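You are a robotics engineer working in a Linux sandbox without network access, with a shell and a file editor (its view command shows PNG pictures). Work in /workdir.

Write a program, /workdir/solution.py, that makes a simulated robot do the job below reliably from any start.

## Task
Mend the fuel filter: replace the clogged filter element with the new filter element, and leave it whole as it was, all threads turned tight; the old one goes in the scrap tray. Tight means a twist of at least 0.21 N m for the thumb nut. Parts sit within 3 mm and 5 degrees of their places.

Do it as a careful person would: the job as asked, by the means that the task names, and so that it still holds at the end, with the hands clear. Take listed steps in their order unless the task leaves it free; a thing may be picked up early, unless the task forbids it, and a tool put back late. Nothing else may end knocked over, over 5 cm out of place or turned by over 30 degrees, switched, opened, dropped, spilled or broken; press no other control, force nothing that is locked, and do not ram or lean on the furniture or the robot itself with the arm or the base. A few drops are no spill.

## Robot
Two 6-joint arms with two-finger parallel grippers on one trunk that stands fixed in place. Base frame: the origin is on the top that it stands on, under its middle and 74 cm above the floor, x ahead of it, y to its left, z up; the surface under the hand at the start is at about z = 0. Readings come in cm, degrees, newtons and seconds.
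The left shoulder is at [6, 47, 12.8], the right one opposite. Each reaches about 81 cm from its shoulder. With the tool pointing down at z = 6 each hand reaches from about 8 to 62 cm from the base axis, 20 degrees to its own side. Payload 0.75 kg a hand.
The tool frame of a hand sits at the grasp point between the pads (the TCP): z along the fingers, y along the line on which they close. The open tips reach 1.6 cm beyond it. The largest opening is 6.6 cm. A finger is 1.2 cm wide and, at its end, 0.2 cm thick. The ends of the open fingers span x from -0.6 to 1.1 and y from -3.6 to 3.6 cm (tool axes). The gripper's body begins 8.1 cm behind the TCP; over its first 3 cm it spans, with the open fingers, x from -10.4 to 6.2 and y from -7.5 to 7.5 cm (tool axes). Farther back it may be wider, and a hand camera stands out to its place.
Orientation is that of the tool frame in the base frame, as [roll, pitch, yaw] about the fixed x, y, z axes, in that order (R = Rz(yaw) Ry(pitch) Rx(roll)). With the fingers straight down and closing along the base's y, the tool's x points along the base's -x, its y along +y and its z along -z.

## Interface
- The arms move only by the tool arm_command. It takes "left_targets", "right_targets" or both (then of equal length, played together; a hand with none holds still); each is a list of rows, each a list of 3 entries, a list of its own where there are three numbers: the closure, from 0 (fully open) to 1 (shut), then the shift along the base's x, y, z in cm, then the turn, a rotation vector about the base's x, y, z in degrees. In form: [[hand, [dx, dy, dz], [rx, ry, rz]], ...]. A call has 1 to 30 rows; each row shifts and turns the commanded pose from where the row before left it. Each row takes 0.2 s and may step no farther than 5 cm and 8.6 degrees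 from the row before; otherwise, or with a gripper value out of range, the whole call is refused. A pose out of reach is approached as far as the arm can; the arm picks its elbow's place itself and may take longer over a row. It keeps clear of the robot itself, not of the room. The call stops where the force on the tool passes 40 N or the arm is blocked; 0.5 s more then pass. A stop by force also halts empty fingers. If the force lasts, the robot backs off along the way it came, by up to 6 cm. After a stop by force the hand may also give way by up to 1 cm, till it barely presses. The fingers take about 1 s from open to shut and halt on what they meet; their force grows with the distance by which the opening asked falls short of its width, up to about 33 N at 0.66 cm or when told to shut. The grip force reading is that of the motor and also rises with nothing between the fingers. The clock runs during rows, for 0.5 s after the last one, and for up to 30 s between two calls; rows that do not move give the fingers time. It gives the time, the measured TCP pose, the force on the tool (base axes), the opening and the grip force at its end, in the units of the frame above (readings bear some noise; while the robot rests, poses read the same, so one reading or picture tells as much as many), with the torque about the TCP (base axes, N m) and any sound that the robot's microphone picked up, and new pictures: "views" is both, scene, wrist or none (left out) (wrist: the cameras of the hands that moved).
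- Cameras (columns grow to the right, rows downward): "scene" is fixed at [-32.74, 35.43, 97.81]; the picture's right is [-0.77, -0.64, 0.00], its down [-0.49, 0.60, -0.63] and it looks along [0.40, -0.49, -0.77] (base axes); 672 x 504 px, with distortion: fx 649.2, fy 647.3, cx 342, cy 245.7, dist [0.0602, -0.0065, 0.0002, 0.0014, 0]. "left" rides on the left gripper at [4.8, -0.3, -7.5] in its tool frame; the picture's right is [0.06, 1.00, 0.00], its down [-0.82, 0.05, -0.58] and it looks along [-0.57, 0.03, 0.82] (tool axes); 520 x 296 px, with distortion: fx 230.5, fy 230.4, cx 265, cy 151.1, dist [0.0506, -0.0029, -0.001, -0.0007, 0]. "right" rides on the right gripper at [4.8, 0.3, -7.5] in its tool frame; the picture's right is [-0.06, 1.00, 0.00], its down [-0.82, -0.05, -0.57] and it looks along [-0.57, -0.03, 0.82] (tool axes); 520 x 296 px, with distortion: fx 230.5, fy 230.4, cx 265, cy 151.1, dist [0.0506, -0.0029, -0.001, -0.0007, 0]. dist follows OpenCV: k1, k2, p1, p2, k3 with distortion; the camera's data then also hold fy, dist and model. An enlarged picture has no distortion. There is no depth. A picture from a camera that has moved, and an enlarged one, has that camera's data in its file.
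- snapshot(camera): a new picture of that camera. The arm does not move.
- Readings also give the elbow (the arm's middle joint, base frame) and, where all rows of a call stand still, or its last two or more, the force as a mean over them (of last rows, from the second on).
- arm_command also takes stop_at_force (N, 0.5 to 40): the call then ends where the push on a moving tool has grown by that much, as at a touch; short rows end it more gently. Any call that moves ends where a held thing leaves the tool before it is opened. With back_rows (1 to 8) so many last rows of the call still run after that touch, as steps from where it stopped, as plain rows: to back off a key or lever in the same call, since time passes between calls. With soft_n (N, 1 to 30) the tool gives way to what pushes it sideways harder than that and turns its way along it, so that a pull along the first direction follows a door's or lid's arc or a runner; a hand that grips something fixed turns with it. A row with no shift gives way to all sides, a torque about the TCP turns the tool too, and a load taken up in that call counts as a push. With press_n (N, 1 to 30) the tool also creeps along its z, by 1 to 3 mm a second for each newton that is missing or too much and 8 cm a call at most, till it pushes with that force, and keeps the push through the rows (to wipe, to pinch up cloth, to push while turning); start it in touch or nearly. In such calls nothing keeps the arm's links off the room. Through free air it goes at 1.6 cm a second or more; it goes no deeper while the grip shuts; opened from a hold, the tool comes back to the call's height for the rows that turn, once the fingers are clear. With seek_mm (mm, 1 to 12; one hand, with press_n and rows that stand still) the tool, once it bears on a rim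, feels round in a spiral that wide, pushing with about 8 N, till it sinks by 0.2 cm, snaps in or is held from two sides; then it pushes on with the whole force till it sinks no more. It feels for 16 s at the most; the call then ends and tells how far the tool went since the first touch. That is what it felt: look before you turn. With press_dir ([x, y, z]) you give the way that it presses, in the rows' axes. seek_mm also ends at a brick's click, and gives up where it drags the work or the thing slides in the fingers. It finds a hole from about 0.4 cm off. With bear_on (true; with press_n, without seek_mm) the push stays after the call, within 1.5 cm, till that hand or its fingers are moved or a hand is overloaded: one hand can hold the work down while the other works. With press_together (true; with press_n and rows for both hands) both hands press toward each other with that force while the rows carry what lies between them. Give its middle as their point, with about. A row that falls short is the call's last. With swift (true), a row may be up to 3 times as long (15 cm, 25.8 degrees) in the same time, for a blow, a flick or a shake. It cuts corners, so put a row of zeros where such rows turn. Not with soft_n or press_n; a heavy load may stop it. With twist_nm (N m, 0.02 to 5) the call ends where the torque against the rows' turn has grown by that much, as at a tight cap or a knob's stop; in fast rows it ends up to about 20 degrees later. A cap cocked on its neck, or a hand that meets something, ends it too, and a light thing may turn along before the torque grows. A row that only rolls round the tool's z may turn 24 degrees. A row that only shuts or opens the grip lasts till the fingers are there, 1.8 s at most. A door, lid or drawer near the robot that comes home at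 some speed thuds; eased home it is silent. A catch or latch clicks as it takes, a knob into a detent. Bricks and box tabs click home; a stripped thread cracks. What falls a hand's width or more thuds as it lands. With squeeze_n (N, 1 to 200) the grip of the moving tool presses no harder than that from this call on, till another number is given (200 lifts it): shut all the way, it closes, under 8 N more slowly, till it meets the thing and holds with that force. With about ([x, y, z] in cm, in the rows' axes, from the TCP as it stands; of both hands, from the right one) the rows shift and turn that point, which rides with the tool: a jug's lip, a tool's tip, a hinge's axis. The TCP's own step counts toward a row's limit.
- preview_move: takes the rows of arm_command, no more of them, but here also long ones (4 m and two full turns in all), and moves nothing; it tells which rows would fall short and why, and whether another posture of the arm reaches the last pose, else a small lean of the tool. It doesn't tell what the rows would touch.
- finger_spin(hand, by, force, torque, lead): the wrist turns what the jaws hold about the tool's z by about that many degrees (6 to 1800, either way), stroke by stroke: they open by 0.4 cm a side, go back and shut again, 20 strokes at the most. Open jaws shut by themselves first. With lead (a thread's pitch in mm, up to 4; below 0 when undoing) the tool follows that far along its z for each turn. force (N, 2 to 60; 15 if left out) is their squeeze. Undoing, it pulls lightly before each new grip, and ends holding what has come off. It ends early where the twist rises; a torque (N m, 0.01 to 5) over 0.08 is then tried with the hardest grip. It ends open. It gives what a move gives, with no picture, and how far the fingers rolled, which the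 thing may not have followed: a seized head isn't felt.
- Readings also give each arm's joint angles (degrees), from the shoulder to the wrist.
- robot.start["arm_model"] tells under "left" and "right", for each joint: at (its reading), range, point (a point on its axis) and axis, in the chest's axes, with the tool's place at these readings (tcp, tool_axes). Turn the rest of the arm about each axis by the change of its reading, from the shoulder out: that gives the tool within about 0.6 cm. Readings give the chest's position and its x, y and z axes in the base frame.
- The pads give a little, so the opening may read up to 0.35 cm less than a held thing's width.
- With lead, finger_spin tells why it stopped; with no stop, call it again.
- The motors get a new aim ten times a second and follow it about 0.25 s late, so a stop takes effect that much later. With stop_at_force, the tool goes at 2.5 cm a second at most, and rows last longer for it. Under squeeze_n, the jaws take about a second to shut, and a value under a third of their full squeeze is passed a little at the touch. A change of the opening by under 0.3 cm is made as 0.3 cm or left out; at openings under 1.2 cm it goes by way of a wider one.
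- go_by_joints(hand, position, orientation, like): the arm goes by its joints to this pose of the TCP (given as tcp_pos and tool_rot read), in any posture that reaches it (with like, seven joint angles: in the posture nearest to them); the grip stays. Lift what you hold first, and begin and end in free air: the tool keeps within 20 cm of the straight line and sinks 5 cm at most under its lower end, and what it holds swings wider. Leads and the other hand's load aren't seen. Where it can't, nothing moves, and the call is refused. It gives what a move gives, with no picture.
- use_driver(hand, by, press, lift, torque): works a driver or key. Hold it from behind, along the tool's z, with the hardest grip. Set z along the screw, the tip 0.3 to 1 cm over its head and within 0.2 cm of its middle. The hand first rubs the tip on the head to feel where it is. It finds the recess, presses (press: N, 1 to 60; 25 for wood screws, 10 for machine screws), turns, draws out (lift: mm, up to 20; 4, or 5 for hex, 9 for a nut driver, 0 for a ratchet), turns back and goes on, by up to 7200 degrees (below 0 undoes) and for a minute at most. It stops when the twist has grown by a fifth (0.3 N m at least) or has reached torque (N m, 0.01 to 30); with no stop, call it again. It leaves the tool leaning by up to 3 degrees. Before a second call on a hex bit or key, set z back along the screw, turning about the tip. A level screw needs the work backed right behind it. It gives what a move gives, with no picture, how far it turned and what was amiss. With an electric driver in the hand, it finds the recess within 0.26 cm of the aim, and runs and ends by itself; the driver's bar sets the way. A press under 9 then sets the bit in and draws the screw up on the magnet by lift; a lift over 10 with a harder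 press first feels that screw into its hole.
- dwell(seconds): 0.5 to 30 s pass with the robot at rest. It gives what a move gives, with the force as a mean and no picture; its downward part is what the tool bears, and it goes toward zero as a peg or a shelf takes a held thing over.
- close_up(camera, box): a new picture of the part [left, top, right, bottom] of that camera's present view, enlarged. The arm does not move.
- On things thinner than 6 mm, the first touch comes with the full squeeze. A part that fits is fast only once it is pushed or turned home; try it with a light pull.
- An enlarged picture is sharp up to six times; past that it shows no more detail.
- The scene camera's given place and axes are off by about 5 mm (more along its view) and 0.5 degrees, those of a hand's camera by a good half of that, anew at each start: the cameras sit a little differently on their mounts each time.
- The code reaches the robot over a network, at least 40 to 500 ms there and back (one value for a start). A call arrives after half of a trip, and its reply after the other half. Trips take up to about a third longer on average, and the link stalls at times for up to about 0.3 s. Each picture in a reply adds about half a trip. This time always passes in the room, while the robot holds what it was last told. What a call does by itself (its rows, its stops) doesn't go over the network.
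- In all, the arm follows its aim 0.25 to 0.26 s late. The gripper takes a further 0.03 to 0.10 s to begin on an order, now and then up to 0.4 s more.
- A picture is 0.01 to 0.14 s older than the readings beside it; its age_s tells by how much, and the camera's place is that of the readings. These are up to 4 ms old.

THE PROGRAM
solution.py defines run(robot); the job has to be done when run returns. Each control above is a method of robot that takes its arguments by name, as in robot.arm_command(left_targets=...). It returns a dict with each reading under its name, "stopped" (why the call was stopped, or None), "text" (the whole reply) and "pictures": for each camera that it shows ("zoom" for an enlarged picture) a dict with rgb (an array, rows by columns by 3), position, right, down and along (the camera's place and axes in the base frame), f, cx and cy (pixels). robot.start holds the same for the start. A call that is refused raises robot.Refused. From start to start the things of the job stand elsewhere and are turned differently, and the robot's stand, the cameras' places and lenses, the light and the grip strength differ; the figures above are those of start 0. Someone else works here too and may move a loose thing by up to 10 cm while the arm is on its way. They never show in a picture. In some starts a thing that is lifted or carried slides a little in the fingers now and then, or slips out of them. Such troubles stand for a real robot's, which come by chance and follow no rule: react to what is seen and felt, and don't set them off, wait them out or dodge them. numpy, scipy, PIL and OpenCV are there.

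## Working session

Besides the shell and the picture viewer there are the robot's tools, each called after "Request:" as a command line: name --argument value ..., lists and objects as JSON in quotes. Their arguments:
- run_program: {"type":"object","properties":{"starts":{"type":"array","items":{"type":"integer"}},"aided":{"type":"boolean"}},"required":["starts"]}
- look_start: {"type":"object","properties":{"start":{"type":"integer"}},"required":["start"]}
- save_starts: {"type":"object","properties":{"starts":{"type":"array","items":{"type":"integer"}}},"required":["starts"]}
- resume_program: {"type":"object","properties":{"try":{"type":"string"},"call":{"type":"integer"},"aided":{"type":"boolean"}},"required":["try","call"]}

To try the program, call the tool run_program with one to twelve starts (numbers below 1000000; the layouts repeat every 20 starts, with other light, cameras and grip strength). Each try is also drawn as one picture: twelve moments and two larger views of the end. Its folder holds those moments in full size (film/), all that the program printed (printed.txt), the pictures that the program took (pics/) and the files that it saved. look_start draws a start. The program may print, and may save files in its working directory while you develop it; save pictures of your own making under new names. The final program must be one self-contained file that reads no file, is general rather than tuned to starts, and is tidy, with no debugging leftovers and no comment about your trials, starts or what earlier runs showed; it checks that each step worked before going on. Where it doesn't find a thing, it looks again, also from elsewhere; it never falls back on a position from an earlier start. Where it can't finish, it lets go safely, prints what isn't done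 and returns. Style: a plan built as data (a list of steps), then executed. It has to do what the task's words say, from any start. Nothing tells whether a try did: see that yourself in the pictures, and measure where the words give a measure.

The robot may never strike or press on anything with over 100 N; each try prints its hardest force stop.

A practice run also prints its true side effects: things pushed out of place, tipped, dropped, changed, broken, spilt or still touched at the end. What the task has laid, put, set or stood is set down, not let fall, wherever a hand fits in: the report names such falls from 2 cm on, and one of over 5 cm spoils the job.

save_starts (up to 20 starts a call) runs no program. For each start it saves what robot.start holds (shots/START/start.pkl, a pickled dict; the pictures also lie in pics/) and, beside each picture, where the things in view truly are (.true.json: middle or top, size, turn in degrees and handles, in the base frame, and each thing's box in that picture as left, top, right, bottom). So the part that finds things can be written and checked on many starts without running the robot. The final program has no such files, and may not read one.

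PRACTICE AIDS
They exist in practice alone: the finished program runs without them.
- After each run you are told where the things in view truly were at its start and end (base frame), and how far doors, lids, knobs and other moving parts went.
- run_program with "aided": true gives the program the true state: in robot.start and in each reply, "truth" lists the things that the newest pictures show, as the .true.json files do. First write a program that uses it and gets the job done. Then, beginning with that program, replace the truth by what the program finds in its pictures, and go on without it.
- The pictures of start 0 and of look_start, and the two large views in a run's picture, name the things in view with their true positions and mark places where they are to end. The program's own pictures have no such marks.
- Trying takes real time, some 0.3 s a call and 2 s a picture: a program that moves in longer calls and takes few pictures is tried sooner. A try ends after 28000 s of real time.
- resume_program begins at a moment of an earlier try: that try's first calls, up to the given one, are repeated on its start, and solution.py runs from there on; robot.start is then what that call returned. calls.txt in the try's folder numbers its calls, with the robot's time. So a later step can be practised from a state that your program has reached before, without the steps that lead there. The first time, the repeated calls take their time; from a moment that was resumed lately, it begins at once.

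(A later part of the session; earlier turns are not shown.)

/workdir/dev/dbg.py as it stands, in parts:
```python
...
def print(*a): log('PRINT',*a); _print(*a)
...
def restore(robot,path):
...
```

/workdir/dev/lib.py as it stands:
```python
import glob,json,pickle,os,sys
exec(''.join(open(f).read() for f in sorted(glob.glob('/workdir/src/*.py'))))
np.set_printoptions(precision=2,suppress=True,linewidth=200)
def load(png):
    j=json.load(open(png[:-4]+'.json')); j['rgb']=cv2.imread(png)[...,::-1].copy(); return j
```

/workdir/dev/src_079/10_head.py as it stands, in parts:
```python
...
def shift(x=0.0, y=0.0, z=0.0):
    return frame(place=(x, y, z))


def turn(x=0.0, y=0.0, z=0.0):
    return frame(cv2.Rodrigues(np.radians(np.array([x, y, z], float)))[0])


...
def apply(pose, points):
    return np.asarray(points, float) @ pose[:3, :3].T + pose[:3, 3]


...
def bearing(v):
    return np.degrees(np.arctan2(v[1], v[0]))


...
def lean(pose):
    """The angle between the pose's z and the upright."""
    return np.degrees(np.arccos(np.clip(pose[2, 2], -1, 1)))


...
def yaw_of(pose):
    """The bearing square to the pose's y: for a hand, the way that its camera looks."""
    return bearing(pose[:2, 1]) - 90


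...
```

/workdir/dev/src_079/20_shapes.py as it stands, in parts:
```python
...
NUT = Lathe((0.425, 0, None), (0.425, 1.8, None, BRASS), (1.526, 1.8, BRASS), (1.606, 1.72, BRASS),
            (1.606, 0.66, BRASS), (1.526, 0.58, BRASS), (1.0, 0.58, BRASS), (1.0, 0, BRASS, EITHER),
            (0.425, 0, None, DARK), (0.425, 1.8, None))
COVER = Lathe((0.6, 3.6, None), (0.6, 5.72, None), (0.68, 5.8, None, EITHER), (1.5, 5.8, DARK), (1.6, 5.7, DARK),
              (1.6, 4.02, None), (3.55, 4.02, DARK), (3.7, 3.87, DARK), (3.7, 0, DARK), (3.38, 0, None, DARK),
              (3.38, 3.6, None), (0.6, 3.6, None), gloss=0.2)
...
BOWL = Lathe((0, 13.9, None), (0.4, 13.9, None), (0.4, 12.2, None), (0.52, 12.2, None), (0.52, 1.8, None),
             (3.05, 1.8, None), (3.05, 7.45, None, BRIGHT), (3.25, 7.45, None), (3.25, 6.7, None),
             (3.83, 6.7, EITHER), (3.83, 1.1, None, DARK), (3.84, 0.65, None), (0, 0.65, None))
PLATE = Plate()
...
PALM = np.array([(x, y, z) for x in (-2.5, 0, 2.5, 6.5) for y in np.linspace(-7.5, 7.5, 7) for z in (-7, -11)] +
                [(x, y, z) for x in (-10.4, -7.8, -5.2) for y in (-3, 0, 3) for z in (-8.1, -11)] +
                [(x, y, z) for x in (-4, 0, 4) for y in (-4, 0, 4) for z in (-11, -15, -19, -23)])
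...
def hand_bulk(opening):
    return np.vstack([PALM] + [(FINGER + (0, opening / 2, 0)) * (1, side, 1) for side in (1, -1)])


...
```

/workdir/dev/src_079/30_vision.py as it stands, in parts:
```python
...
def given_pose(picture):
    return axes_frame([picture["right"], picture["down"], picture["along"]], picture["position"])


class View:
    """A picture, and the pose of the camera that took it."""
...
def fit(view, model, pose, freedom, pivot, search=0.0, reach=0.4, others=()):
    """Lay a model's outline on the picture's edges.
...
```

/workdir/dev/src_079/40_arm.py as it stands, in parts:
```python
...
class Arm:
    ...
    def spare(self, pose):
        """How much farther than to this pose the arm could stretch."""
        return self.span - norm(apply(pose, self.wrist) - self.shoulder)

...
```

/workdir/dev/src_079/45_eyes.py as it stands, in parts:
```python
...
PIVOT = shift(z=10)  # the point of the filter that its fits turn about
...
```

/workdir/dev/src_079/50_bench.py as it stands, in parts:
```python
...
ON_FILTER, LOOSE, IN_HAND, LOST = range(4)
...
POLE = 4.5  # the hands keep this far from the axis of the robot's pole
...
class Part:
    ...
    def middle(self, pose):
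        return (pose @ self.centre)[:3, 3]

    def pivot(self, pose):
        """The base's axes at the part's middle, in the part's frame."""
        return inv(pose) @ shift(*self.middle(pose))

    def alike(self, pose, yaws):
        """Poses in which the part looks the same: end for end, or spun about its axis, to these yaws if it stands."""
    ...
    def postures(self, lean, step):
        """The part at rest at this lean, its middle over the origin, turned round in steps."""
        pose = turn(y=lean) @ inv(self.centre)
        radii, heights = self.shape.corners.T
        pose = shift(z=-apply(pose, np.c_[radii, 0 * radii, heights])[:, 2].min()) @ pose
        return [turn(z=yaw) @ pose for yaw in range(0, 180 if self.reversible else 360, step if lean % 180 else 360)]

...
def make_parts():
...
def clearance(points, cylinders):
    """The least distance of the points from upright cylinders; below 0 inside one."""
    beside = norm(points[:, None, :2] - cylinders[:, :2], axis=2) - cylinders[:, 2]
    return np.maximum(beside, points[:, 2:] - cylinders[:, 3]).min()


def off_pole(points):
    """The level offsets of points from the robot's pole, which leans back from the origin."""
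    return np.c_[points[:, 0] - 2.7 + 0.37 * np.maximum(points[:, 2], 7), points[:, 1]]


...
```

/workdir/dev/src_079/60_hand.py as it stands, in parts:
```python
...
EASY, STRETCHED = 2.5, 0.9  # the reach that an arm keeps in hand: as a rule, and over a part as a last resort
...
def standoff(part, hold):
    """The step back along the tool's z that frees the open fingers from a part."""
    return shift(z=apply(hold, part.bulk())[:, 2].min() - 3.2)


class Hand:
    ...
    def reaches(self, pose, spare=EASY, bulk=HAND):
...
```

View /workdir/pics/m.png

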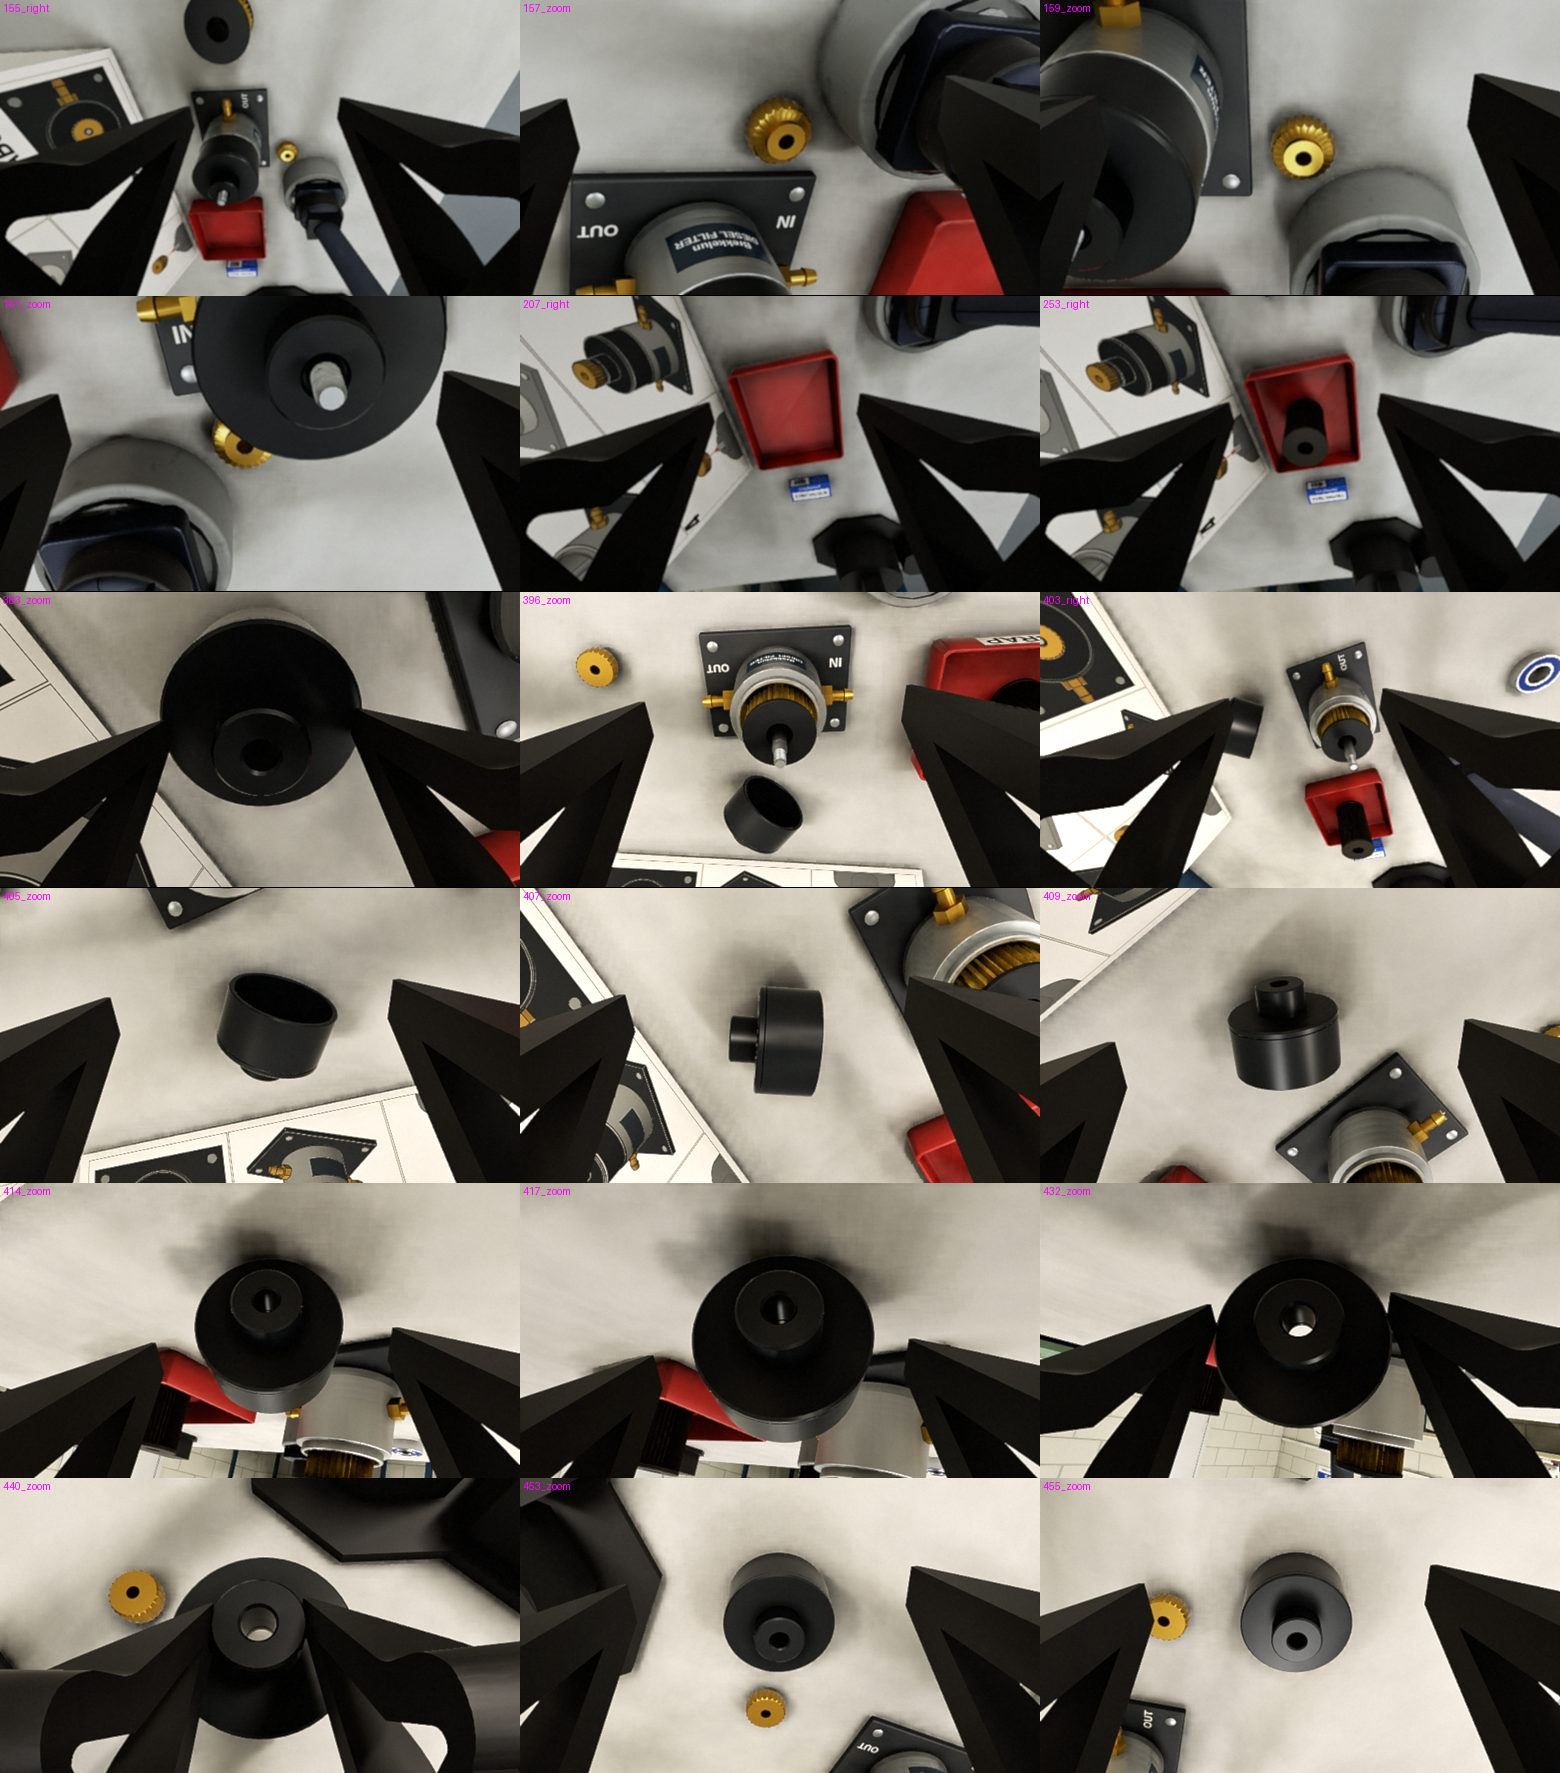

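```bash
cd /workdir && sed -n 131,210p src/50_bench.py; cat dev/cycle.py | head -60; cat dev/at.sh; head -50 dev/mock.py
```

```text
        beyond = (abs(low[:, :2]) - TRAY_HALF).max(1)
        return (beyond < 0).any() and (beyond > 0).any()

    def floor(self, point):
        """The height of what lies under a point."""
        on_plate = (abs(apply(inv(self.filter), point)[:2]) < PLATE.HALF).all()
        return PLATE_TOP if on_plate else TRAY_FLOOR if self.in_tray(point) else 0.0

    def obstacles(self, but=None, with_filter=True):
        """Upright cylinders round all that is known: x, y, radius, height."""
        rows = list(self.fixtures)
        if self.filter is not None and with_filter:
            rows += [(*self.filter[:2, 3], *size) for size in ((3.9, 10.9), (1.7, 14.4))]
            rows += [(*apply(self.filter, (x, 0, 0))[:2], 1.0, 4.5) for x in (-6, -4.5, 4.5, 6)]
        if self.tray is not None:
            wall = np.array([(a, b) for side in (1, -1) for along in np.linspace(-1, 1, 11)
                             for a, b in ((side, along), (along, side))]) * TRAY_HALF
            rows += [(*apply(self.tray, (x, y, 0))[:2], 0.5, TRAY_TOP) for x, y in wall]
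        for part in self.parts.values():
            if part.state == LOOSE and part is not but:
                points = apply(part.pose, part.bulk())
                middle = points.mean(0)[:2]
                rows.append((*middle, norm(points[:, :2] - middle, axis=1).max(), points[:, 2].max()))
        return np.array(rows)

    def rise(self, points):
        """How far the points must rise to pass over everything, the board that leans behind the filter too."""
        rows, floors = self.obstacles(), np.full(len(points), CRUISE)
        if self.filter is not None:
            floors = np.clip(1.6 * (self.behind(points) - 5), CRUISE, 28)
        near = norm(points[:, None, :2] - rows[:, :2], axis=2) < rows[:, 2] + 1.5
        return max(0.0, (np.maximum(np.where(near, rows[:, 3] + 1.5, 0).max(1), floors) - points[:, 2]).max())

    def risk(self, points):
        """How deep the points may be in unknown things, taken to slope up from the bare table's border."""
        return max(0.0, (1.5 * (2 - self.table.room(points)) - points[:, 2]).max())

    def free_spots(self, count=40, spacing=3.0, but=None):
        """Places to set a part down at: on bare table and near the filter, the best first."""
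        points, rows, spots = self.table.grid[::3, ::3].reshape(-1, 3), self.obstacles(but), []
        room = np.minimum(self.table.room(points),
                          (norm(points[:, None, :2] - rows[:, :2], axis=2) - rows[:, 2] - 1).min(1))
        room = np.minimum(room, norm(points[:, :2] - (-6, 0), axis=1) - 11)
        cost = norm(points - self.filter[:3, 3], axis=1) - 4 * np.minimum(room, 7.5)
        for point in points[room > 4.5][np.argsort(cost[room > 4.5])]:
            if len(spots) < count and not self.in_tray(point) and all(norm(point - spot) > spacing for spot in spots):
                spots.append(point)
        return [shift(*spot) for spot in spots]

    def resting_places(self, part):
        return [spot @ posture for spot in self.free_spots(5, 9) for posture in part.rests(45)]


def clearance(points, cylinders):
    """The least distance of the points from upright cylinders; below 0 inside one."""
    beside = norm(points[:, None, :2] - cylinders[:, :2], axis=2) - cylinders[:, 2]
    return np.maximum(beside, points[:, 2:] - cylinders[:, 3]).min()


def off_pole(points):
    """The level offsets of points from the robot's pole, which leans back from the origin."""
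    return np.c_[points[:, 0] - 2.7 + 0.37 * np.maximum(points[:, 2], 7), points[:, 1]]


def trapped(points, shoulder):
    """Whether some of the points are behind the pole, and would meet it in a swing about the shoulder."""
    offsets, spokes = off_pole(points), points[:, :2] - shoulder[:2]
    gaps = norm(spokes - offsets, axis=1) - norm(spokes, axis=1)
    return ((offsets[:, 0] < 0) & (gaps < POLE + 2.5)).any()


def past_pole(points):
    """How far ahead the points must move to keep clear of the pole."""
    x, y = off_pole(points).T
    return max(0.0, np.where(abs(y) < POLE, np.sqrt(np.maximum(POLE ** 2 - y ** 2, 0)) - x, 0).max())


# cycle.py SRC key n state.pkl... : how many moves the planner needs from random fallen poses
src=__import__('sys').argv[1]
exec(open('/workdir/dev/feas.py').read().split("if __name__")[0].replace('/workdir/src/',src+'/'))
import inspect as _insp
key,n=sys.argv[2],int(sys.argv[3]); LE=dict(nut=[90,180],cover=[90,139.4,180],new=[90],old=[90])
for path in sys.argv[4:]:
    job=restore(Rb,path); b=job.bench; p=b.parts[key]; rng=np.random.default_rng(1); out=[]; t=time.time()
    if key=='nut': b.parts['new'].state=b.parts['cover'].state=ON_FILTER
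    if b.parts['old'].state==ON_FILTER: b.parts['old'].state,b.parts['old'].pose=LOOSE,b.tray@shift(1.5,0,TRAY_FLOOR)
    goals=[b.filter@shift(z=STUD_TOP if key=='nut' else p.seat)]
    suits=(lambda h,g: h is job.main and g.tilt==0) if key=='nut' else (lambda h,g: 0<=g.tilt<=30)
    for spot,l,pose in cases(job,key,LE[key],n):
        p.state,p.pose=LOOSE,pose; trail=[]; used=[]
        for k in range(8):
            try: hand,grip,place=job.next_move(p,goals,suits,*([] if "068" in src else [used]))
            except Trouble: trail.append('X'); break
            if place is goals[0]: break
            used.append(place); m=p.middle(place); trail.append(f"{hand.arm.side[0]}{grip.tilt}>({m[0]:.0f},{m[1]:.0f},{lean(place):.0f},{bearing(place[:3,2]):.0f})")
            p.pose=shift(*m)@shift(*rng.normal(0,.4,2))@turn(z=rng.normal(0,3))@shift(*-m)@place
        out.append('X' if 'X' in trail else str(len(trail)))
        if len(trail)>3: _print('   ',spot.round(),l,' '.join(trail),flush=True)
    _print(path.split('/')[1],key,''.join(out),f'{time.time()-t:.0f}s',flush=True)
#!/bin/bash
# at.sh "x,y:start ..."
cd /workdir
printf '%s\n' $1 | xargs -P2 -I{} bash -c 'a={}; echo "${a%:*} $(AT=${a%:*} timeout 200 python3 dev/mock.py ${a#*:} 2>&1 | sed -E "s/ [0-9]+ calls [0-9]+ pics,//" | cut -c1-330)"'
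# kinematic dry run: perfect sight, simple contacts.  usage: mock.py [drop=key:call:lean] starts...
exec(open('/workdir/dev/tfind.py').read().split("if __name__")[0])
import traceback,os
NAMES={'nut':'thumb nut','cover':'filter cover','old':'clogged filter element','new':'new filter element'}
class Refused(Exception): pass
class Mock:
    Refused=Refused
    def __init__(s,n):
        s.start=pickle.load(open(f'/workdir/shots/{n}/start.pkl','rb')); T=truths(n); T.update({k:v for k,v in truths((n+20)%40).items() if k not in T}); s.T=T
        if os.environ.get('AT'):
            d=np.array(eval(os.environ['AT']),float)-T['thumb nut']['centre'][:2]
            for t in T.values():
                for k in('centre','top'):
                    if k in t: t[k]=[t[k][0]+d[0],t[k][1]+d[1],t[k][2]]
        s.link=Link(s); s.A={k:Arm(s.link,k) for k in('left','right')}; [(setattr(a,'span',a.span+.7),setattr(a,'limits',a.limits+(-3,3))) for a in s.A.values()]; s.cmd={k:a.aim for k,a in s.A.items()}; s.q={k:a.joints() for k,a in s.A.items()}
        s.F=shift(*T['thumb nut']['centre'][:2])@turn(z=T['thumb nut']['yaw']); s.tray=shift(*T['scrap']['top'][:2])@turn(z=T['scrap']['yaw'])
        s.parts=make_parts()
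        for k,p in s.parts.items(): p.pose=s.F@shift(z=p.seat)
        s.parts['new'].pose=shift(*T['new filter element']['centre'][:2]); s.held={'left':None,'right':None}; s.w={'left':6.6,'right':6.6}; s.t=0; s.n=0; s.pics=0; s.turns=0; s.trace=[]; s.low=9; s.drop=None; s.stopped=None; s.pole=0
    def reply(s):
        r=dict(clock=s.t,stopped=s.stopped,text=''); s.stopped=None
        for k,a in s.A.items():
            p=a.chain(s.q[k])[0]; j=np.zeros(7); j[JOINTS]=s.q[k]
            r.update({k+'_tcp_pos':p[:3,3].tolist(),k+'_tool_rot':Rotation.from_matrix(p[:3,:3]).as_euler('xyz',degrees=True).tolist(),k+'_joint angles':j.tolist(),k+'_width':s.w[k],k+'_grip_force':0,k+'_contact_force':[0,0,s.f.get(k,0)],k+'_moment':[0,0,max(0,-s.turns*.02)]})
        return r
    f={}
    def arm_command(s,left_targets=None,right_targets=None,**o):
        k='left' if left_targets else 'right'; rows=left_targets or right_targets; a=s.A[k]; assert len(rows)<=30; s.n+=1; s.t+=.2*len(rows)+.8; s.f={}
        for c,d,r in rows:
            assert norm(d)<=5 and (norm(r)<=8.6 or (norm(r)<=24 and norm(d)==0 and abs(unit(np.array(r))@s.cmd[k][:3,2])>.999)),(d,r)
            s.cmd[k]=changed(s.cmd[k],np.r_[d,r]); q=a.solve(s.cmd[k],s.q[k]); assert q is not None,('unreach',s.cmd[k][:3,3],s.q[k])
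            reach=norm(apply(a.chain(q)[0],a.wrist)[:2]-a.shoulder[:2]); q=q+np.array([0,.034*reach-.55,.7,0,0,0]); sl=np.array([.25,.7,.6,.2,.15,.3])
            q=np.clip(s.q[k],q-sl,q+sl); P=a.chain(q)[0]; h=s.held[k]
            if h:
                p,H=h; foot=(P@H)[:3,3]; on=norm(foot[:2]-s.F[:2,3])<1 and lean(P@H)<10; lo=(p.seat if on else .4 if norm(foot[:2]-s.tray[:2,3])<6 else 0); hi=99
                if not on: foot=np.array([0,0,apply(P@H,np.vstack([Lathe.spun(c_,np.arange(36)*np.pi/18) for c_ in p.shape.corners]))[:,2].min()])
                if p is s.parts['nut'] and on:
                    if s.turns<2250 or (foot[2]<13.45 and (q[5]-s.q[k][5])*a.roll_sign>1): s.turns=min(2260,s.turns-(q[5]-s.q[k][5])*a.roll_sign)
                    lo=12.6+.8*s.turns/2250; hi=lo if s.turns<2250 else 99
                z=np.clip(foot[2],lo,hi)
                if z!=foot[2]: s.f={k:25*(z-foot[2])}; q=a.solve(shift(z=z-foot[2])@P,q); P=a.chain(q)[0]
                p.pose=P@H
                if s.drop and p is s.parts[s.drop[0]] and norm(foot[:2]-s.F[:2,3])>6 and p.pose[2,3]>9 and norm(p.pose[:2,3]-s.F[:2,3])>6:
                    p.pose=s.landing(p,s.drop[1]); out.append(f'DROP({p.middle(p.pose)[0]:.0f},{p.middle(p.pose)[1]:.0f},{bearing(p.pose[:3,2]):.0f})'); s.drop=None; s.held[k]=None; s.w[k]=0; s.stopped='the held thing left the tool'; s.q[k]=q; s.cmd[k]=a.holding(q); return s.reply()
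            s.q[k]=q; s.trace.append((k,P)); s.pole=max(s.pole,past_pole(apply(P,HAND)))
            if os.environ.get("POLE") and past_pole(apply(P,HAND))>2: x=apply(P,HAND); x=x[abs(x[:,1])<4.5]; _print(k,s.n,P[:3,3].round(0),round(180-lean(P)),round(past_pole(x),1),x[np.argmin(x[:,0]+.37*x[:,2])].round(1),[f.name for f in traceback.extract_stack()][-9:-5])
            L=s.T.get('leaflet')
            if L:
                x=apply(inv(shift(*L['centre'][:2])@turn(z=L['yaw']))@P,HAND); ins=(abs(x[:,0])<22)&(abs(x[:,1])<11)
                if ins.any(): s.low=min(s.low,(x[ins,2]-np.clip((x[ins,1]+9.65)*1.6,0,26.5)).min())
```

```bash
cd /workdir && cat dev/feas.py; cat dev/pole.py | head -40; ls -d runs/*16 runs/*36 runs/*56 2>/dev/null; ls runs/0[5-7]*start3[01][13]6/state* 2>/dev/null | head -30
```

```text
# feas.py state.pkl key lean [n] : where a first grip exists
import glob,json,pickle,os,sys,time
os.chdir('/tmp'); exec(''.join(open(f).read() for f in sorted(glob.glob('/workdir/src/*.py'))+['/workdir/dev/dbg.py'])); os.chdir('/workdir'); print=_print
class Rb: start={}; Refused=Exception
def cases(job,key,leans,n,seed=0):
    rng=np.random.default_rng(seed); b=job.bench; p=b.parts[key]; p.state=LOST; F=b.filter[:3,3]; ob=b.obstacles(); out=[]
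    while len(out)<n:
        spot=F+(-4,0,0)+rng.normal(0,14,3)*(1,1,0); l=leans[rng.integers(len(leans))]
        pose=shift(*spot[:2],b.floor(spot))@turn(z=rng.uniform(0,360))@p.postures(l,360)[0]
        pts=apply(pose,np.vstack([Lathe.spun(c,np.arange(12)*np.pi/6) for c in p.shape.corners]))
        if clearance(pts,ob)<0.05 or spot[0]<F[0]-27 or spot[0]>F[0]+15 or len({b.floor(x) for x in pts})>1: continue
        out.append((spot,l,pose))
    return out
if __name__=='__main__':
  for path in sys.argv[2:]:
    job=restore(Rb,path); b=job.bench; line=path.split('/')[1]
    for key,leans in (('nut',[90]),('cover',[90]),('new',[90])):
        p=b.parts[key]; st=p.state,p.pose; R=[]
        for spot,l,pose in cases(job,key,leans,int(sys.argv[1])):
            p.state,p.pose=LOOSE,pose
            R.append(min([s.effort for h in job.hands for A in [h.alike(p,pose)] for g in p.grips for s in [h.stance(p,A,g.hold)] if s],default=np.inf))
        p.state,p.pose=st; R=np.array(R); line+=f' | {key}{leans[0]:.0f} {np.isinf(R).mean():.2f} {((R>15)&~np.isinf(R)).mean():.2f}'
    print(line,flush=True)
exec(open('/workdir/dev/lib.py').read())
import re
D=[]
for x,z,yaw,t in pickle.load(open('runs/031_start0/pole.pkl','rb')):
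    m=re.search(r'\(row (\d+).*?short by ([\d.]+)',t)
    if m: D.append((x,z,yaw,-25+int(m[1])-3-float(m[2])))
def gap(p,P):
    return np.hypot((P[:,0]-p[0]-p[1]*np.maximum(P[:,2],p[2])),P[:,1]).min()
def res(p): return [gap(p,apply(hand_pose((x,y,z),yaw),HAND))-p[3] for x,z,yaw,y in D]
r=least_squares(res,[3,-.4,7,4]); print(r.x); 
for d,e in zip(D,r.fun): print(np.round(d),round(e,1),end=' | ')
runs/035_start216
runs/036_start216
runs/036_start236
runs/041_start1016
runs/041_start1036
runs/045_start216
runs/050_start3016
runs/050_start3036
runs/065_start4016
runs/066_start3116
runs/069_start6016
runs/075_start7016
runs/080_start8016
runs/050_start3016/state_0.pkl
runs/050_start3016/state_121.pkl
runs/050_start3016/state_139.pkl
runs/050_start3016/state_16.pkl
runs/050_start3016/state_177.pkl
runs/050_start3016/state_229.pkl
runs/050_start3016/state_23.pkl
runs/050_start3016/state_29.pkl
runs/050_start3016/state_303.pkl
runs/050_start3016/state_361.pkl
runs/050_start3016/state_39.pkl
runs/050_start3016/state_394.pkl
runs/050_start3016/state_494.pkl
runs/050_start3016/state_498.pkl
runs/050_start3036/state_0.pkl
runs/050_start3036/state_117.pkl
runs/050_start3036/state_131.pkl
runs/050_start3036/state_16.pkl
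runs/050_start3036/state_160.pkl
runs/050_start3036/state_213.pkl
runs/050_start3036/state_23.pkl
runs/050_start3036/state_273.pkl
runs/050_start3036/state_29.pkl
runs/050_start3036/state_326.pkl
runs/050_start3036/state_356.pkl
runs/050_start3036/state_39.pkl
runs/050_start3036/state_448.pkl
runs/050_start3036/state_452.pkl
runs/066_start3116/state_0.pkl
runs/066_start3116/state_119.pkl
```

```bash
cd /workdir && python3 dev/pole.py; echo; grep ===== runs/066_start3116/log.txt; cat > dev/t46.py <<'EOF'
exec(open('/workdir/dev/lib.py').read())
D='/workdir/runs/080_start8016/pics/'
parts=make_parts(); nut=parts['nut']
F=shift(12,-10,0)@turn(z=-90)
for n in ('157_zoom','159_zoom'):
    pic=load(D+n+'.png'); v=View(pic,given_pose(pic))
    f=max((fit(v,[(PLATE,0),(BOWL,0),(COVER,6.8)],shift(a,b)@F,(2,2,1,5,5,8),PIVOT,search=3,reach=0.8) for a in (-2,0,2) for b in (-2,0,2)),key=lambda f:f.support*f.count)
    v.pose=F@inv(f.pose)@v.pose
    g=max((fit(v,[(NUT,0)],shift(x,y)@nut.postures(180,360)[0],(2,2,0.02,1,1,1),nut.pivot(nut.postures(180,360)[0]),search=2) for x in (3,5) for y in (-7,-5)),key=lambda f:f.support*f.count)
    print(n,f.support,g.support,nut.middle(g.pose))
EOF
python3 dev/t46.py
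```

```text
[ 3.39 -0.35  7.    1.91]
[ -9.   2. 113.  -6.] -0.3 | [ -9.   2.  43. -11.] 0.9 | [ -9.   2. 183.  -2.] -0.4 | [ -4.   2. 106.  -9.] 0.4 | [-4.  2. 36. -7.] -1.2 | [ -4.   2. 176. -10.] 0.8 | [  1.   2.  98. -13.] 0.8 | [  1.   2.  28. -11.] 1.0 | [  1.   2. 168. -11.] 0.9 | [ 6.  2. 90. -7.] 1.3 | [ 6.  2. 20. -9.] 1.0 | [  6.   2. 160.  -7.] -0.0 | [-14.  10.  50.  -9.] 1.3 | [ -9.  10. 113.  -7.] -0.4 | [ -9.  10.  43. -10.] -0.7 | [ -9.  10. 183.  -5.] -1.6 | [ -4.  10. 106. -13.] 0.3 | [-4. 10. 36. -7.] 0.0 | [ -4.  10. 176.  -9.] 0.1 | [  1.  10.  98. -12.] -0.1 | [ 1. 10. 28. -9.] 0.3 | [  1.  10. 168.  -8.] 0.2 | [ 6. 10. 90. -3.] -0.6 | [  6.  10. 160.  -8.] -0.8 | [-14.  18. 120.  -6.] -0.4 | [-14.  18.  50. -11.] 1.3 | [-14.  18. 190.  -3.] -0.5 | [ -9.  18. 113.  -7.] -0.5 | [-9. 18. 43. -8.] -1.1 | [ -9.  18. 183.  -9.] -0.5 | [ -4.  18. 106. -13.] 0.8 | [-4. 18. 36. -9.] -0.3 | [ -4.  18. 176. -10.] 0.0 | [ 1. 18. 98. -4.] 0.4 | [ 1. 18. 28. -7.] -0.1 | [  1.  18. 168.  -6.] -0.2 | [  6.  18. 160.  -4.] 0.1 | [-14.  26. 120.  -8.] -0.2 | [-14.  26.  50. -11.] -0.4 | [-14.  26. 190.  -5.] -1.2 | [ -9.  26. 113. -12.] -0.3 | [-9. 26. 43. -7.] -0.4 | [ -9.  26. 183. -10.] 0.1 | [ -4.  26. 106. -12.] 0.8 | [-4. 26. 36. -9.] 0.3 | [ -4.  26. 176.  -8.] 0.2 | [ 1. 26. 98. -2.] -0.4 | [  1.  26. 168.  -6.] -0.6 | 
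[0s #0] ===== find and measure the filter
[37s #16] ===== look for free room on the table
[56s #23] ===== find the scrap tray
[74s #29] ===== find the new element
[104s #39] ===== unscrew the thumb nut
[244s #119] ===== set the thumb nut aside
[269s #138] ===== set the cover aside
[362s #188] ===== put the clogged element in the scrap tray
[454s #244] ===== put the new element in
[792s #448] ===== put the cover on
[1181s #647] ===== start the thumb nut on its thread
[1236s #682] ===== turn the thumb nut tight
[1397s #778] ===== see that the scrap tray is in its place
[1404s #782] ===== set down what the hands hold
[1404s #782] ===== take the hands away
157_zoom 0.965034965034965 0.9322033898305084 [ 4.22 -6.48  0.9 ]
159_zoom 0.8181818181818182 0.788135593220339 [ 4.26 -6.51  0.9 ]
```

```bash
cd /workdir && cat > dev/t47.py <<'EOF'
exec(open('/workdir/dev/feas.py').read().split("if __name__")[0])
from collections import Counter
job=restore(Rb,'runs/066_start3116/state_647.pkl'); b=job.bench; p=b.parts['nut']
print(b.filter[:3,3],b.fixtures,b.tray[:3,3])
b.filter=shift(12,-10)@turn(z=-90)
for h in job.hands: h.barred=[]; h.filter=b.filter if h.filter is not None else None
p.state,p.pose=LOOSE,shift(4.24,-6.5)@p.postures(180,360)[0]
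for h in job.hands:
  for name,G in (('grips',p.grips),('makeshifts',p.makeshifts)):
    poses=h.alike(p,p.pose); C=Counter(); best=[]
    for grip in G:
        tools,bulk=poses@inv(grip.hold),hand_bulk(grip.opening)
        heights=tools[:,2,:3]@bulk.T+tools[:,2,3:]
        tools=tools[(tools[:,2,2]<-0.47)&(heights[:,:len(PALM)].min(1)>1.2)&(heights.min(1)>0.2)]
        obstacles,retreat=b.obstacles(p,True),standoff(p,grip.hold)@shift(z=-2)
        swept=np.vstack([apply(retreat@shift(z=z),PALM) for z in (0,2)])
        for t in tools:
            pts=apply(t,bulk)
            g=(clearance(pts,obstacles),norm(off_pole(pts),axis=1).min()-POLE-.4,clearance(apply(t,swept),obstacles)-1.2)
            best.append((round(min(g),2),np.round(g,1),round(h.arm.spare(t),1),round(180-lean(t)),round(bearing(t[:2,2])),round(yaw_of(t)),grip.tilt,bool(h.reaches(t,STRETCHED,bulk)),bool(h.reaches(t@retreat,STRETCHED,bulk))))
    best.sort(key=lambda r:-r[0]); print(h.arm.side,name,len(best))
    for r in best[:8]: print('   ',r)
EOF
python3 dev/t47.py
```

```text
[10.98 -9.49  0.  ] [(0.0, 0.0, 4.5, 8.0), (np.float64(6.001199521504057), np.float64(47.00239623980845), 8.0, 14.0), (np.float64(6.038799518496058), np.float64(-46.99759624019245), 8.0, 14.0)] [14.1 11.1  0. ]
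left grips 190
    (np.float64(-0.68), array([-0.2, -0.7,  3.3]), np.float64(-7.5), 50, 58, 58, -130, False, False)
    (np.float64(-0.7), array([-0.3, -0.7,  1.7]), np.float64(-5.2), 40, 58, 58, -140, False, False)
    (np.float64(-1.06), array([-1.1, -0.9,  0.3]), np.float64(-2.7), 30, 58, 58, -150, False, False)
    (np.float64(-1.12), array([-0.7, -1.1,  3.1]), np.float64(-5.4), 50, 43, 43, -130, False, False)
    (np.float64(-1.34), array([-1.3, -0.1,  1.4]), np.float64(-8.8), 50, 73, 73, -130, False, False)
    (np.float64(-1.42), array([-1.1, -1.4,  2.5]), np.float64(-3.4), 40, 43, 43, -140, False, False)
    (np.float64(-1.66), array([-1.7, -1.6, -0. ]), np.float64(0.1), 20, 58, 58, -160, False, False)
    (np.float64(-1.8), array([-1.8, -0.1, -0.4]), np.float64(-6.3), 40, 73, 73, -140, False, False)
left makeshifts 190
    (np.float64(0.07), array([0.5, 0.1, 3.3]), np.float64(-7.5), 50, 58, 58, -130, False, False)
    (np.float64(0.06), array([0.2, 0.1, 1.7]), np.float64(-5.2), 40, 58, 58, -140, False, False)
    (np.float64(-0.36), array([ 0.1, -0.4,  3.1]), np.float64(-5.4), 50, 43, 43, -130, False, False)
    (np.float64(-0.61), array([-0.6,  0.4,  1.4]), np.float64(-8.8), 50, 73, 73, -130, False, False)
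    (np.float64(-0.7), array([-0.7, -0.4,  0.3]), np.float64(-2.7), 30, 58, 58, -150, False, False)
    (np.float64(-1.05), array([-0.7, -1. ,  2.5]), np.float64(-3.4), 40, 43, 43, -140, False, False)
    (np.float64(-1.45), array([-1.5,  0.3, -0.4]), np.float64(-6.3), 40, 73, 73, -140, False, False)
    (np.float64(-1.47), array([-1.5,  0.3, -0.3]), np.float64(-3.6), 30, 73, 73, -150, False, False)
right grips 190
    (np.float64(-0.85), array([-0.4, -0.8,  3.7]), np.float64(29.3), 50, 48, 48, -130, False, True)
    (np.float64(-1.14), array([-0.7, -1.1,  2.5]), np.float64(27.9), 40, 48, 48, -140, False, True)
    (np.float64(-1.46), array([-0.8, -1.5,  0.3]), np.float64(30.7), 40, 63, -117, 140, False, True)
    (np.float64(-1.76), array([-1.8, -1.4, -1.2]), np.float64(22.2), 10, 123, -57, 170, False, True)
    (np.float64(-1.79), array([-1.4, -1.8,  1.2]), np.float64(26.1), 30, 48, 48, -150, False, True)
    (np.float64(-1.87), array([-1.5, -1.9,  1.7]), np.float64(25.2), 50, 33, 33, -130, False, True)
    (np.float64(-1.9), array([-1.9, -1.3, -1.1]), np.float64(29.5), 30, 78, -102, 150, False, True)
    (np.float64(-2.03), array([-1.8, -2. , -1.4]), np.float64(22.5), 10, 108, -72, 170, False, False)
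right makeshifts 190
    (np.float64(-0.16), array([ 0.3, -0.2,  3.7]), np.float64(29.3), 50, 48, 48, -130, True, True)
    (np.float64(-0.59), array([-0.2, -0.6,  2.5]), np.float64(27.9), 40, 48, 48, -140, False, True)
    (np.float64(-1.42), array([-1.1, -1.4,  1.7]), np.float64(25.2), 50, 33, 33, -130, False, True)
    (np.float64(-1.46), array([-0.4, -1.5,  0.3]), np.float64(30.7), 40, 63, -117, 140, False, True)
    (np.float64(-1.47), array([-1.5, -1.3, -1.1]), np.float64(29.5), 30, 78, -102, 150, False, True)
    (np.float64(-1.51), array([-1. , -1.5,  1.2]), np.float64(26.1), 30, 48, 48, -150, False, True)
    (np.float64(-1.76), array([-1.8, -1.4, -1.2]), np.float64(22.2), 10, 123, -57, 170, False, True)
    (np.float64(-1.89), array([-1.9,  0.5, -1.3]), np.float64(32.6), 40, 78, -102, 140, False, False)
```

```bash
cd /workdir && ls runs/080_start8013/film; python3 - <<'EOF'
import cv2,glob,numpy as np
F=sorted(glob.glob('/workdir/runs/080_start8013/film/*.png'))
ims=[cv2.imread(f) for f in F[7:10]]+[cv2.imread(F[-1])]
cv2.imwrite('/workdir/pics/m.png',np.vstack([np.hstack(ims[:2]),np.hstack(ims[2:])]))
EOF
grep -nE " (6[0-9][0-9])\.[0-9] s" runs/080_start8013/calls.txt | cut -d: -f2 | tr '\n' ';'
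```

```text
00_0s.png
01_39s.png
02_75s.png
03_112s.png
04_157s.png
05_226s.png
06_315s.png
07_444s.png
08_637s.png
09_749s.png
10_876s.png
11_987s.png
358 600.9 s arm_command;359 600.9 s snapshot;360 606.8 s arm_command;361 606.9 s close_up;362 611.0 s arm_command;363 611.1 s close_up;364 615.2 s arm_command;365 615.3 s close_up;366 631.5 s arm_command;367 637.3 s arm_command;368 640.7 s arm_command;369 640.8 s close_up;370 642.1 s arm_command;371 642.9 s arm_command;372 643.0 s close_up;373 643.9 s arm_command;374 644.7 s arm_command;375 645.5 s arm_command;376 646.2 s arm_command;377 647.0 s arm_command;378 647.8 s arm_command;379 648.6 s arm_command;380 649.4 s arm_command;381 650.3 s arm_command;382 651.1 s arm_command;383 651.9 s arm_command;384 652.7 s arm_command;385 653.5 s arm_command;386 654.2 s arm_command;387 654.3 s close_up;388 656.0 s arm_command;389 662.6 s arm_command;390 666.4 s arm_command;391 673.1 s arm_command;392 675.1 s arm_command;393 678.5 s arm_command;394 678.6 s close_up;395 680.1 s arm_command;396 680.9 s arm_command;397 681.7 s arm_command;398 682.5 s arm_command;399 683.3 s arm_command;400 684.0 s arm_command;401 684.8 s arm_command;402 685.6 s arm_command;403 686.4 s arm_command;404 687.8 s arm_command;405 690.2 s arm_command;406 695.5 s arm_command;407 695.5 s close_up;
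```

View /workdir/pics/m.png

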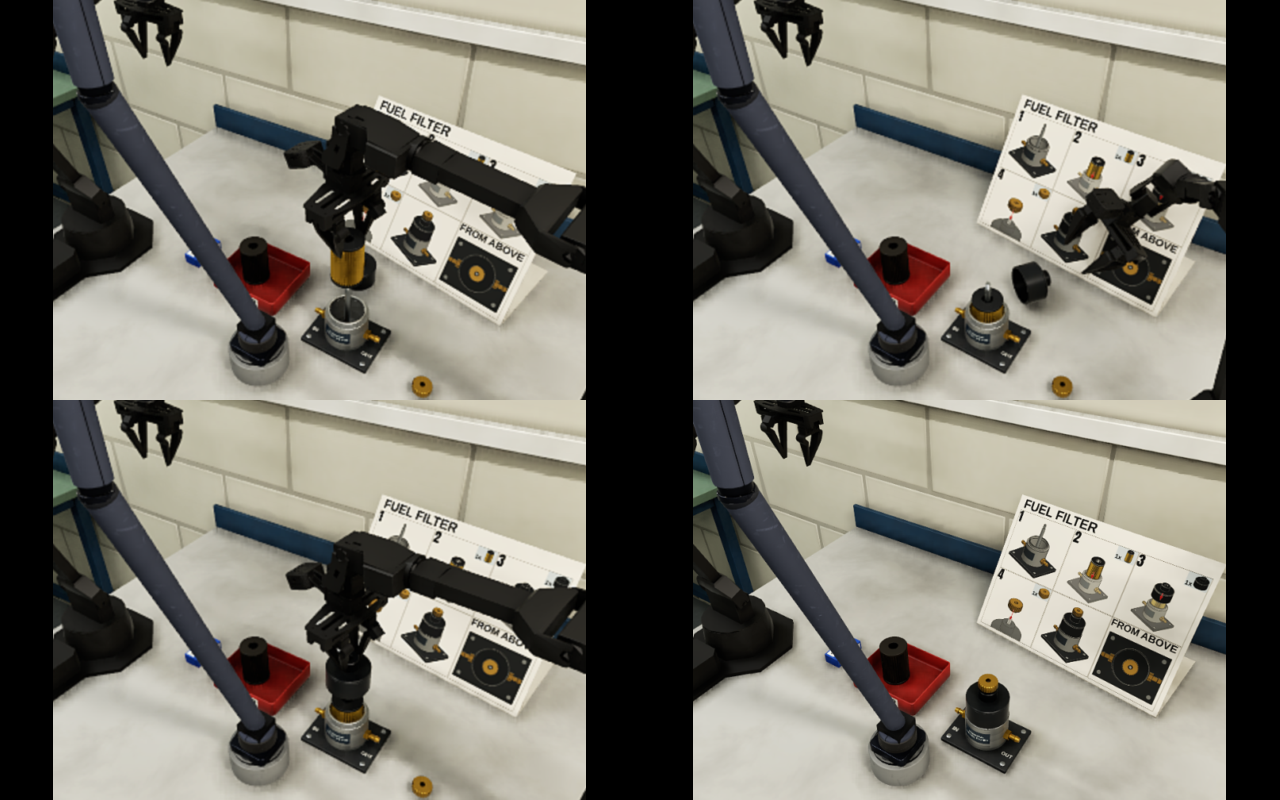

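```bash
cd /workdir && sed -n 10,75p src/35_finding.py; cat dev/tfind.py | head -20; python3 - <<'EOF'
import glob,re,os
best={}
for r in sorted(glob.glob('/workdir/runs/0[5-7]*')):
    if not os.path.exists(r+'/log.txt'): continue
    L=open(r+'/log.txt').read(); n=int(r.split('start')[1])%20
    st=dict((t,k) for k,t in re.findall(r'#(\d+)\] ===== (.*)',L))
    if 'start the thumb nut on its thread' in st and os.path.exists(r+f"/state_{st['start the thumb nut on its thread']}.pkl") and 'find and measure the filter' in st: best[n]=(r,st)
for n in sorted(best): print(n,best[n][0])
import pickle; pickle.dump(best,open('/workdir/dev/states.pkl','wb'))
EOF
```

```text
    return np.vstack([Lathe.spun((radius, z), angles) for z in (low, high)])


def block(x, y, low, high):
    return np.array([(a, b, z) for a in (-x, x) for b in (-y, y) for z in (low, high)])


def table_grid(low, high, cell, z=0.0):
    x, y = np.meshgrid(*(np.arange(a, b, cell) for a, b in zip(low, high)), indexing="ij")
    return np.dstack([x, y, np.full_like(x, z)])


def top_view(view, image, grid, unseen):
    """What an image of the view shows at each point of a grid."""
    pixels = view.pixels(grid)
    ahead = view.depth(grid) > 0.55 * norm(grid - view.eye, axis=-1)
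    values = cv2.remap(image, *pixels.astype(np.float32).transpose(2, 0, 1), cv2.INTER_NEAREST)
    return np.where(view.shows(pixels) & ahead, values, unseen).astype(np.uint8)


def balanced(view):
    """The picture's colours as shares of the bare table's."""
    grid = table_grid((0, -45), (40, 45), 1.0)
    seen = top_view(view, np.ones_like(view.blind), grid, 0) > 0
    colours = view.sample(view.colour, view.pixels(grid))[seen] if seen.sum() > 200 else view.colour.reshape(-1, 3)
    light = colours.mean(1)
    return view.colour / np.median(colours[light > 0.6 * np.percentile(light, 90)], axis=0)


def colour_classes(view):
    red, green, blue = balanced(view).transpose(2, 0, 1)
    reddish = (red > 1.3 * green + 0.08) & (red - green > 2.5 * (green - blue))
    yellowish = (red + green > 3.1 * blue + 0.08) & (red > 0.9 * green)
    return np.select([reddish, yellowish, red + green + blue < 1.25], [RED, YELLOW, BLACK], PLAIN).astype(np.uint8)


def stencil(eye, pieces, pose, level, cell):
    """The colour classes of a thing and of a margin round it, as the eye sees them against a level."""
    outlines = []
    for points, colour in sorted(((apply(pose, points), colour) for points, colour in pieces),
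                                 key=lambda piece: (piece[0].mean(0) - eye) @ pose[:3, 2] *
                                 np.sign((eye - pose[:3, 3]) @ pose[:3, 2])):
        cast = eye[:2] + (points[:, :2] - eye[:2]) * ((eye[2] - level) / (eye[2] - points[:, 2]))[:, None]
        outlines.append(((cast - pose[:2, 3]) / cell, colour))
    half = int(max(abs(points).max() for points, _ in outlines)) + 6
    image = np.full((2 * half + 1,) * 2, UNSEEN, np.uint8)
    for points, colour in outlines:
        cv2.fillConvexPoly(image, cv2.convexHull(((points[:, ::-1] + half) * 16).astype(np.int32)), colour, shift=4)
    distance = cv2.distanceTransform((image == UNSEEN).astype(np.uint8), cv2.DIST_L2, 3)
    return image, (distance > 1) & (distance < 4.5)


Match = namedtuple("Match", "score pose")


def matches(view, pieces, postures, known=(), low=TABLE_LOW, high=TABLE_HIGH):
    """The places where a thing of these coloured pieces may be, best first, with a score up to 1.

    known are the pieces, in the base frame, of other things that must not be taken for it.
    """
    classes, colours, found = colour_classes(view), [colour for _, colour in pieces], []
    for points, colour in known:
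        if colour in colours:
            view.paint(classes, points, UNSEEN)
    cell, reach = 0.3, 11
    for posture in postures:
exec(open('/workdir/dev/lib.py').read())
import time
def truths(n):
    T={}
    for c in ('scene','left','right'):
        for t in json.load(open(f'/workdir/shots/{n}/pics/000_{c}.true.json'))['things']: T[t['name']]=t
    return T
def views(n):
    s=pickle.load(open(f'/workdir/shots/{n}/start.pkl','rb'))
    class R: start=s
    L=Link(R()); return [Camera(L).view(s['pictures']['scene'])]+[Camera(L,Arm(L,k)).view(s['pictures'][k]) for k in('left','right')]
if __name__=='__main__':
  for n in map(int,sys.argv[1:]):
    T=truths(n); V=views(n); t0=time.time(); o=f'{n:2d}'
    for name,pc,post in (('thumb nut',FILTER_PIECES,[turn(z=a) for a in range(0,180,30)]),('new filter element',NEW_PIECES,[np.eye(4)]),('scrap',TRAY_PIECES,[turn(z=a) for a in range(0,180,30)])):
        c=np.array(T[name].get('centre',T[name].get('top'))[:2]) if name in T else np.zeros(2)
        o+=' |'
        for v in V:
            M=matches(v,pc,post); d=[norm(m.pose[:2,3]-c) for m in M]
            g=[(m.score,e) for m,e in zip(M,d) if e<4]; b=[m.score for m,e in zip(M,d) if e>=4]
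0 /workdir/runs/077_start3200
1 /workdir/runs/061_start3101
2 /workdir/runs/078_start3202
3 /workdir/runs/066_start3123
4 /workdir/runs/073_start3124
5 /workdir/runs/077_start3205
6 /workdir/runs/066_start3126
7 /workdir/runs/073_start3127
8 /workdir/runs/078_start3208
9 /workdir/runs/073_start3129
10 /workdir/runs/073_start3130
11 /workdir/runs/077_start3211
12 /workdir/runs/072_start6012
13 /workdir/runs/073_start3133
14 /workdir/runs/078_start3214
15 /workdir/runs/066_start3115
16 /workdir/runs/066_start3116
17 /workdir/runs/077_start3217
18 /workdir/runs/066_start3118
19 /workdir/runs/078_start3219
```

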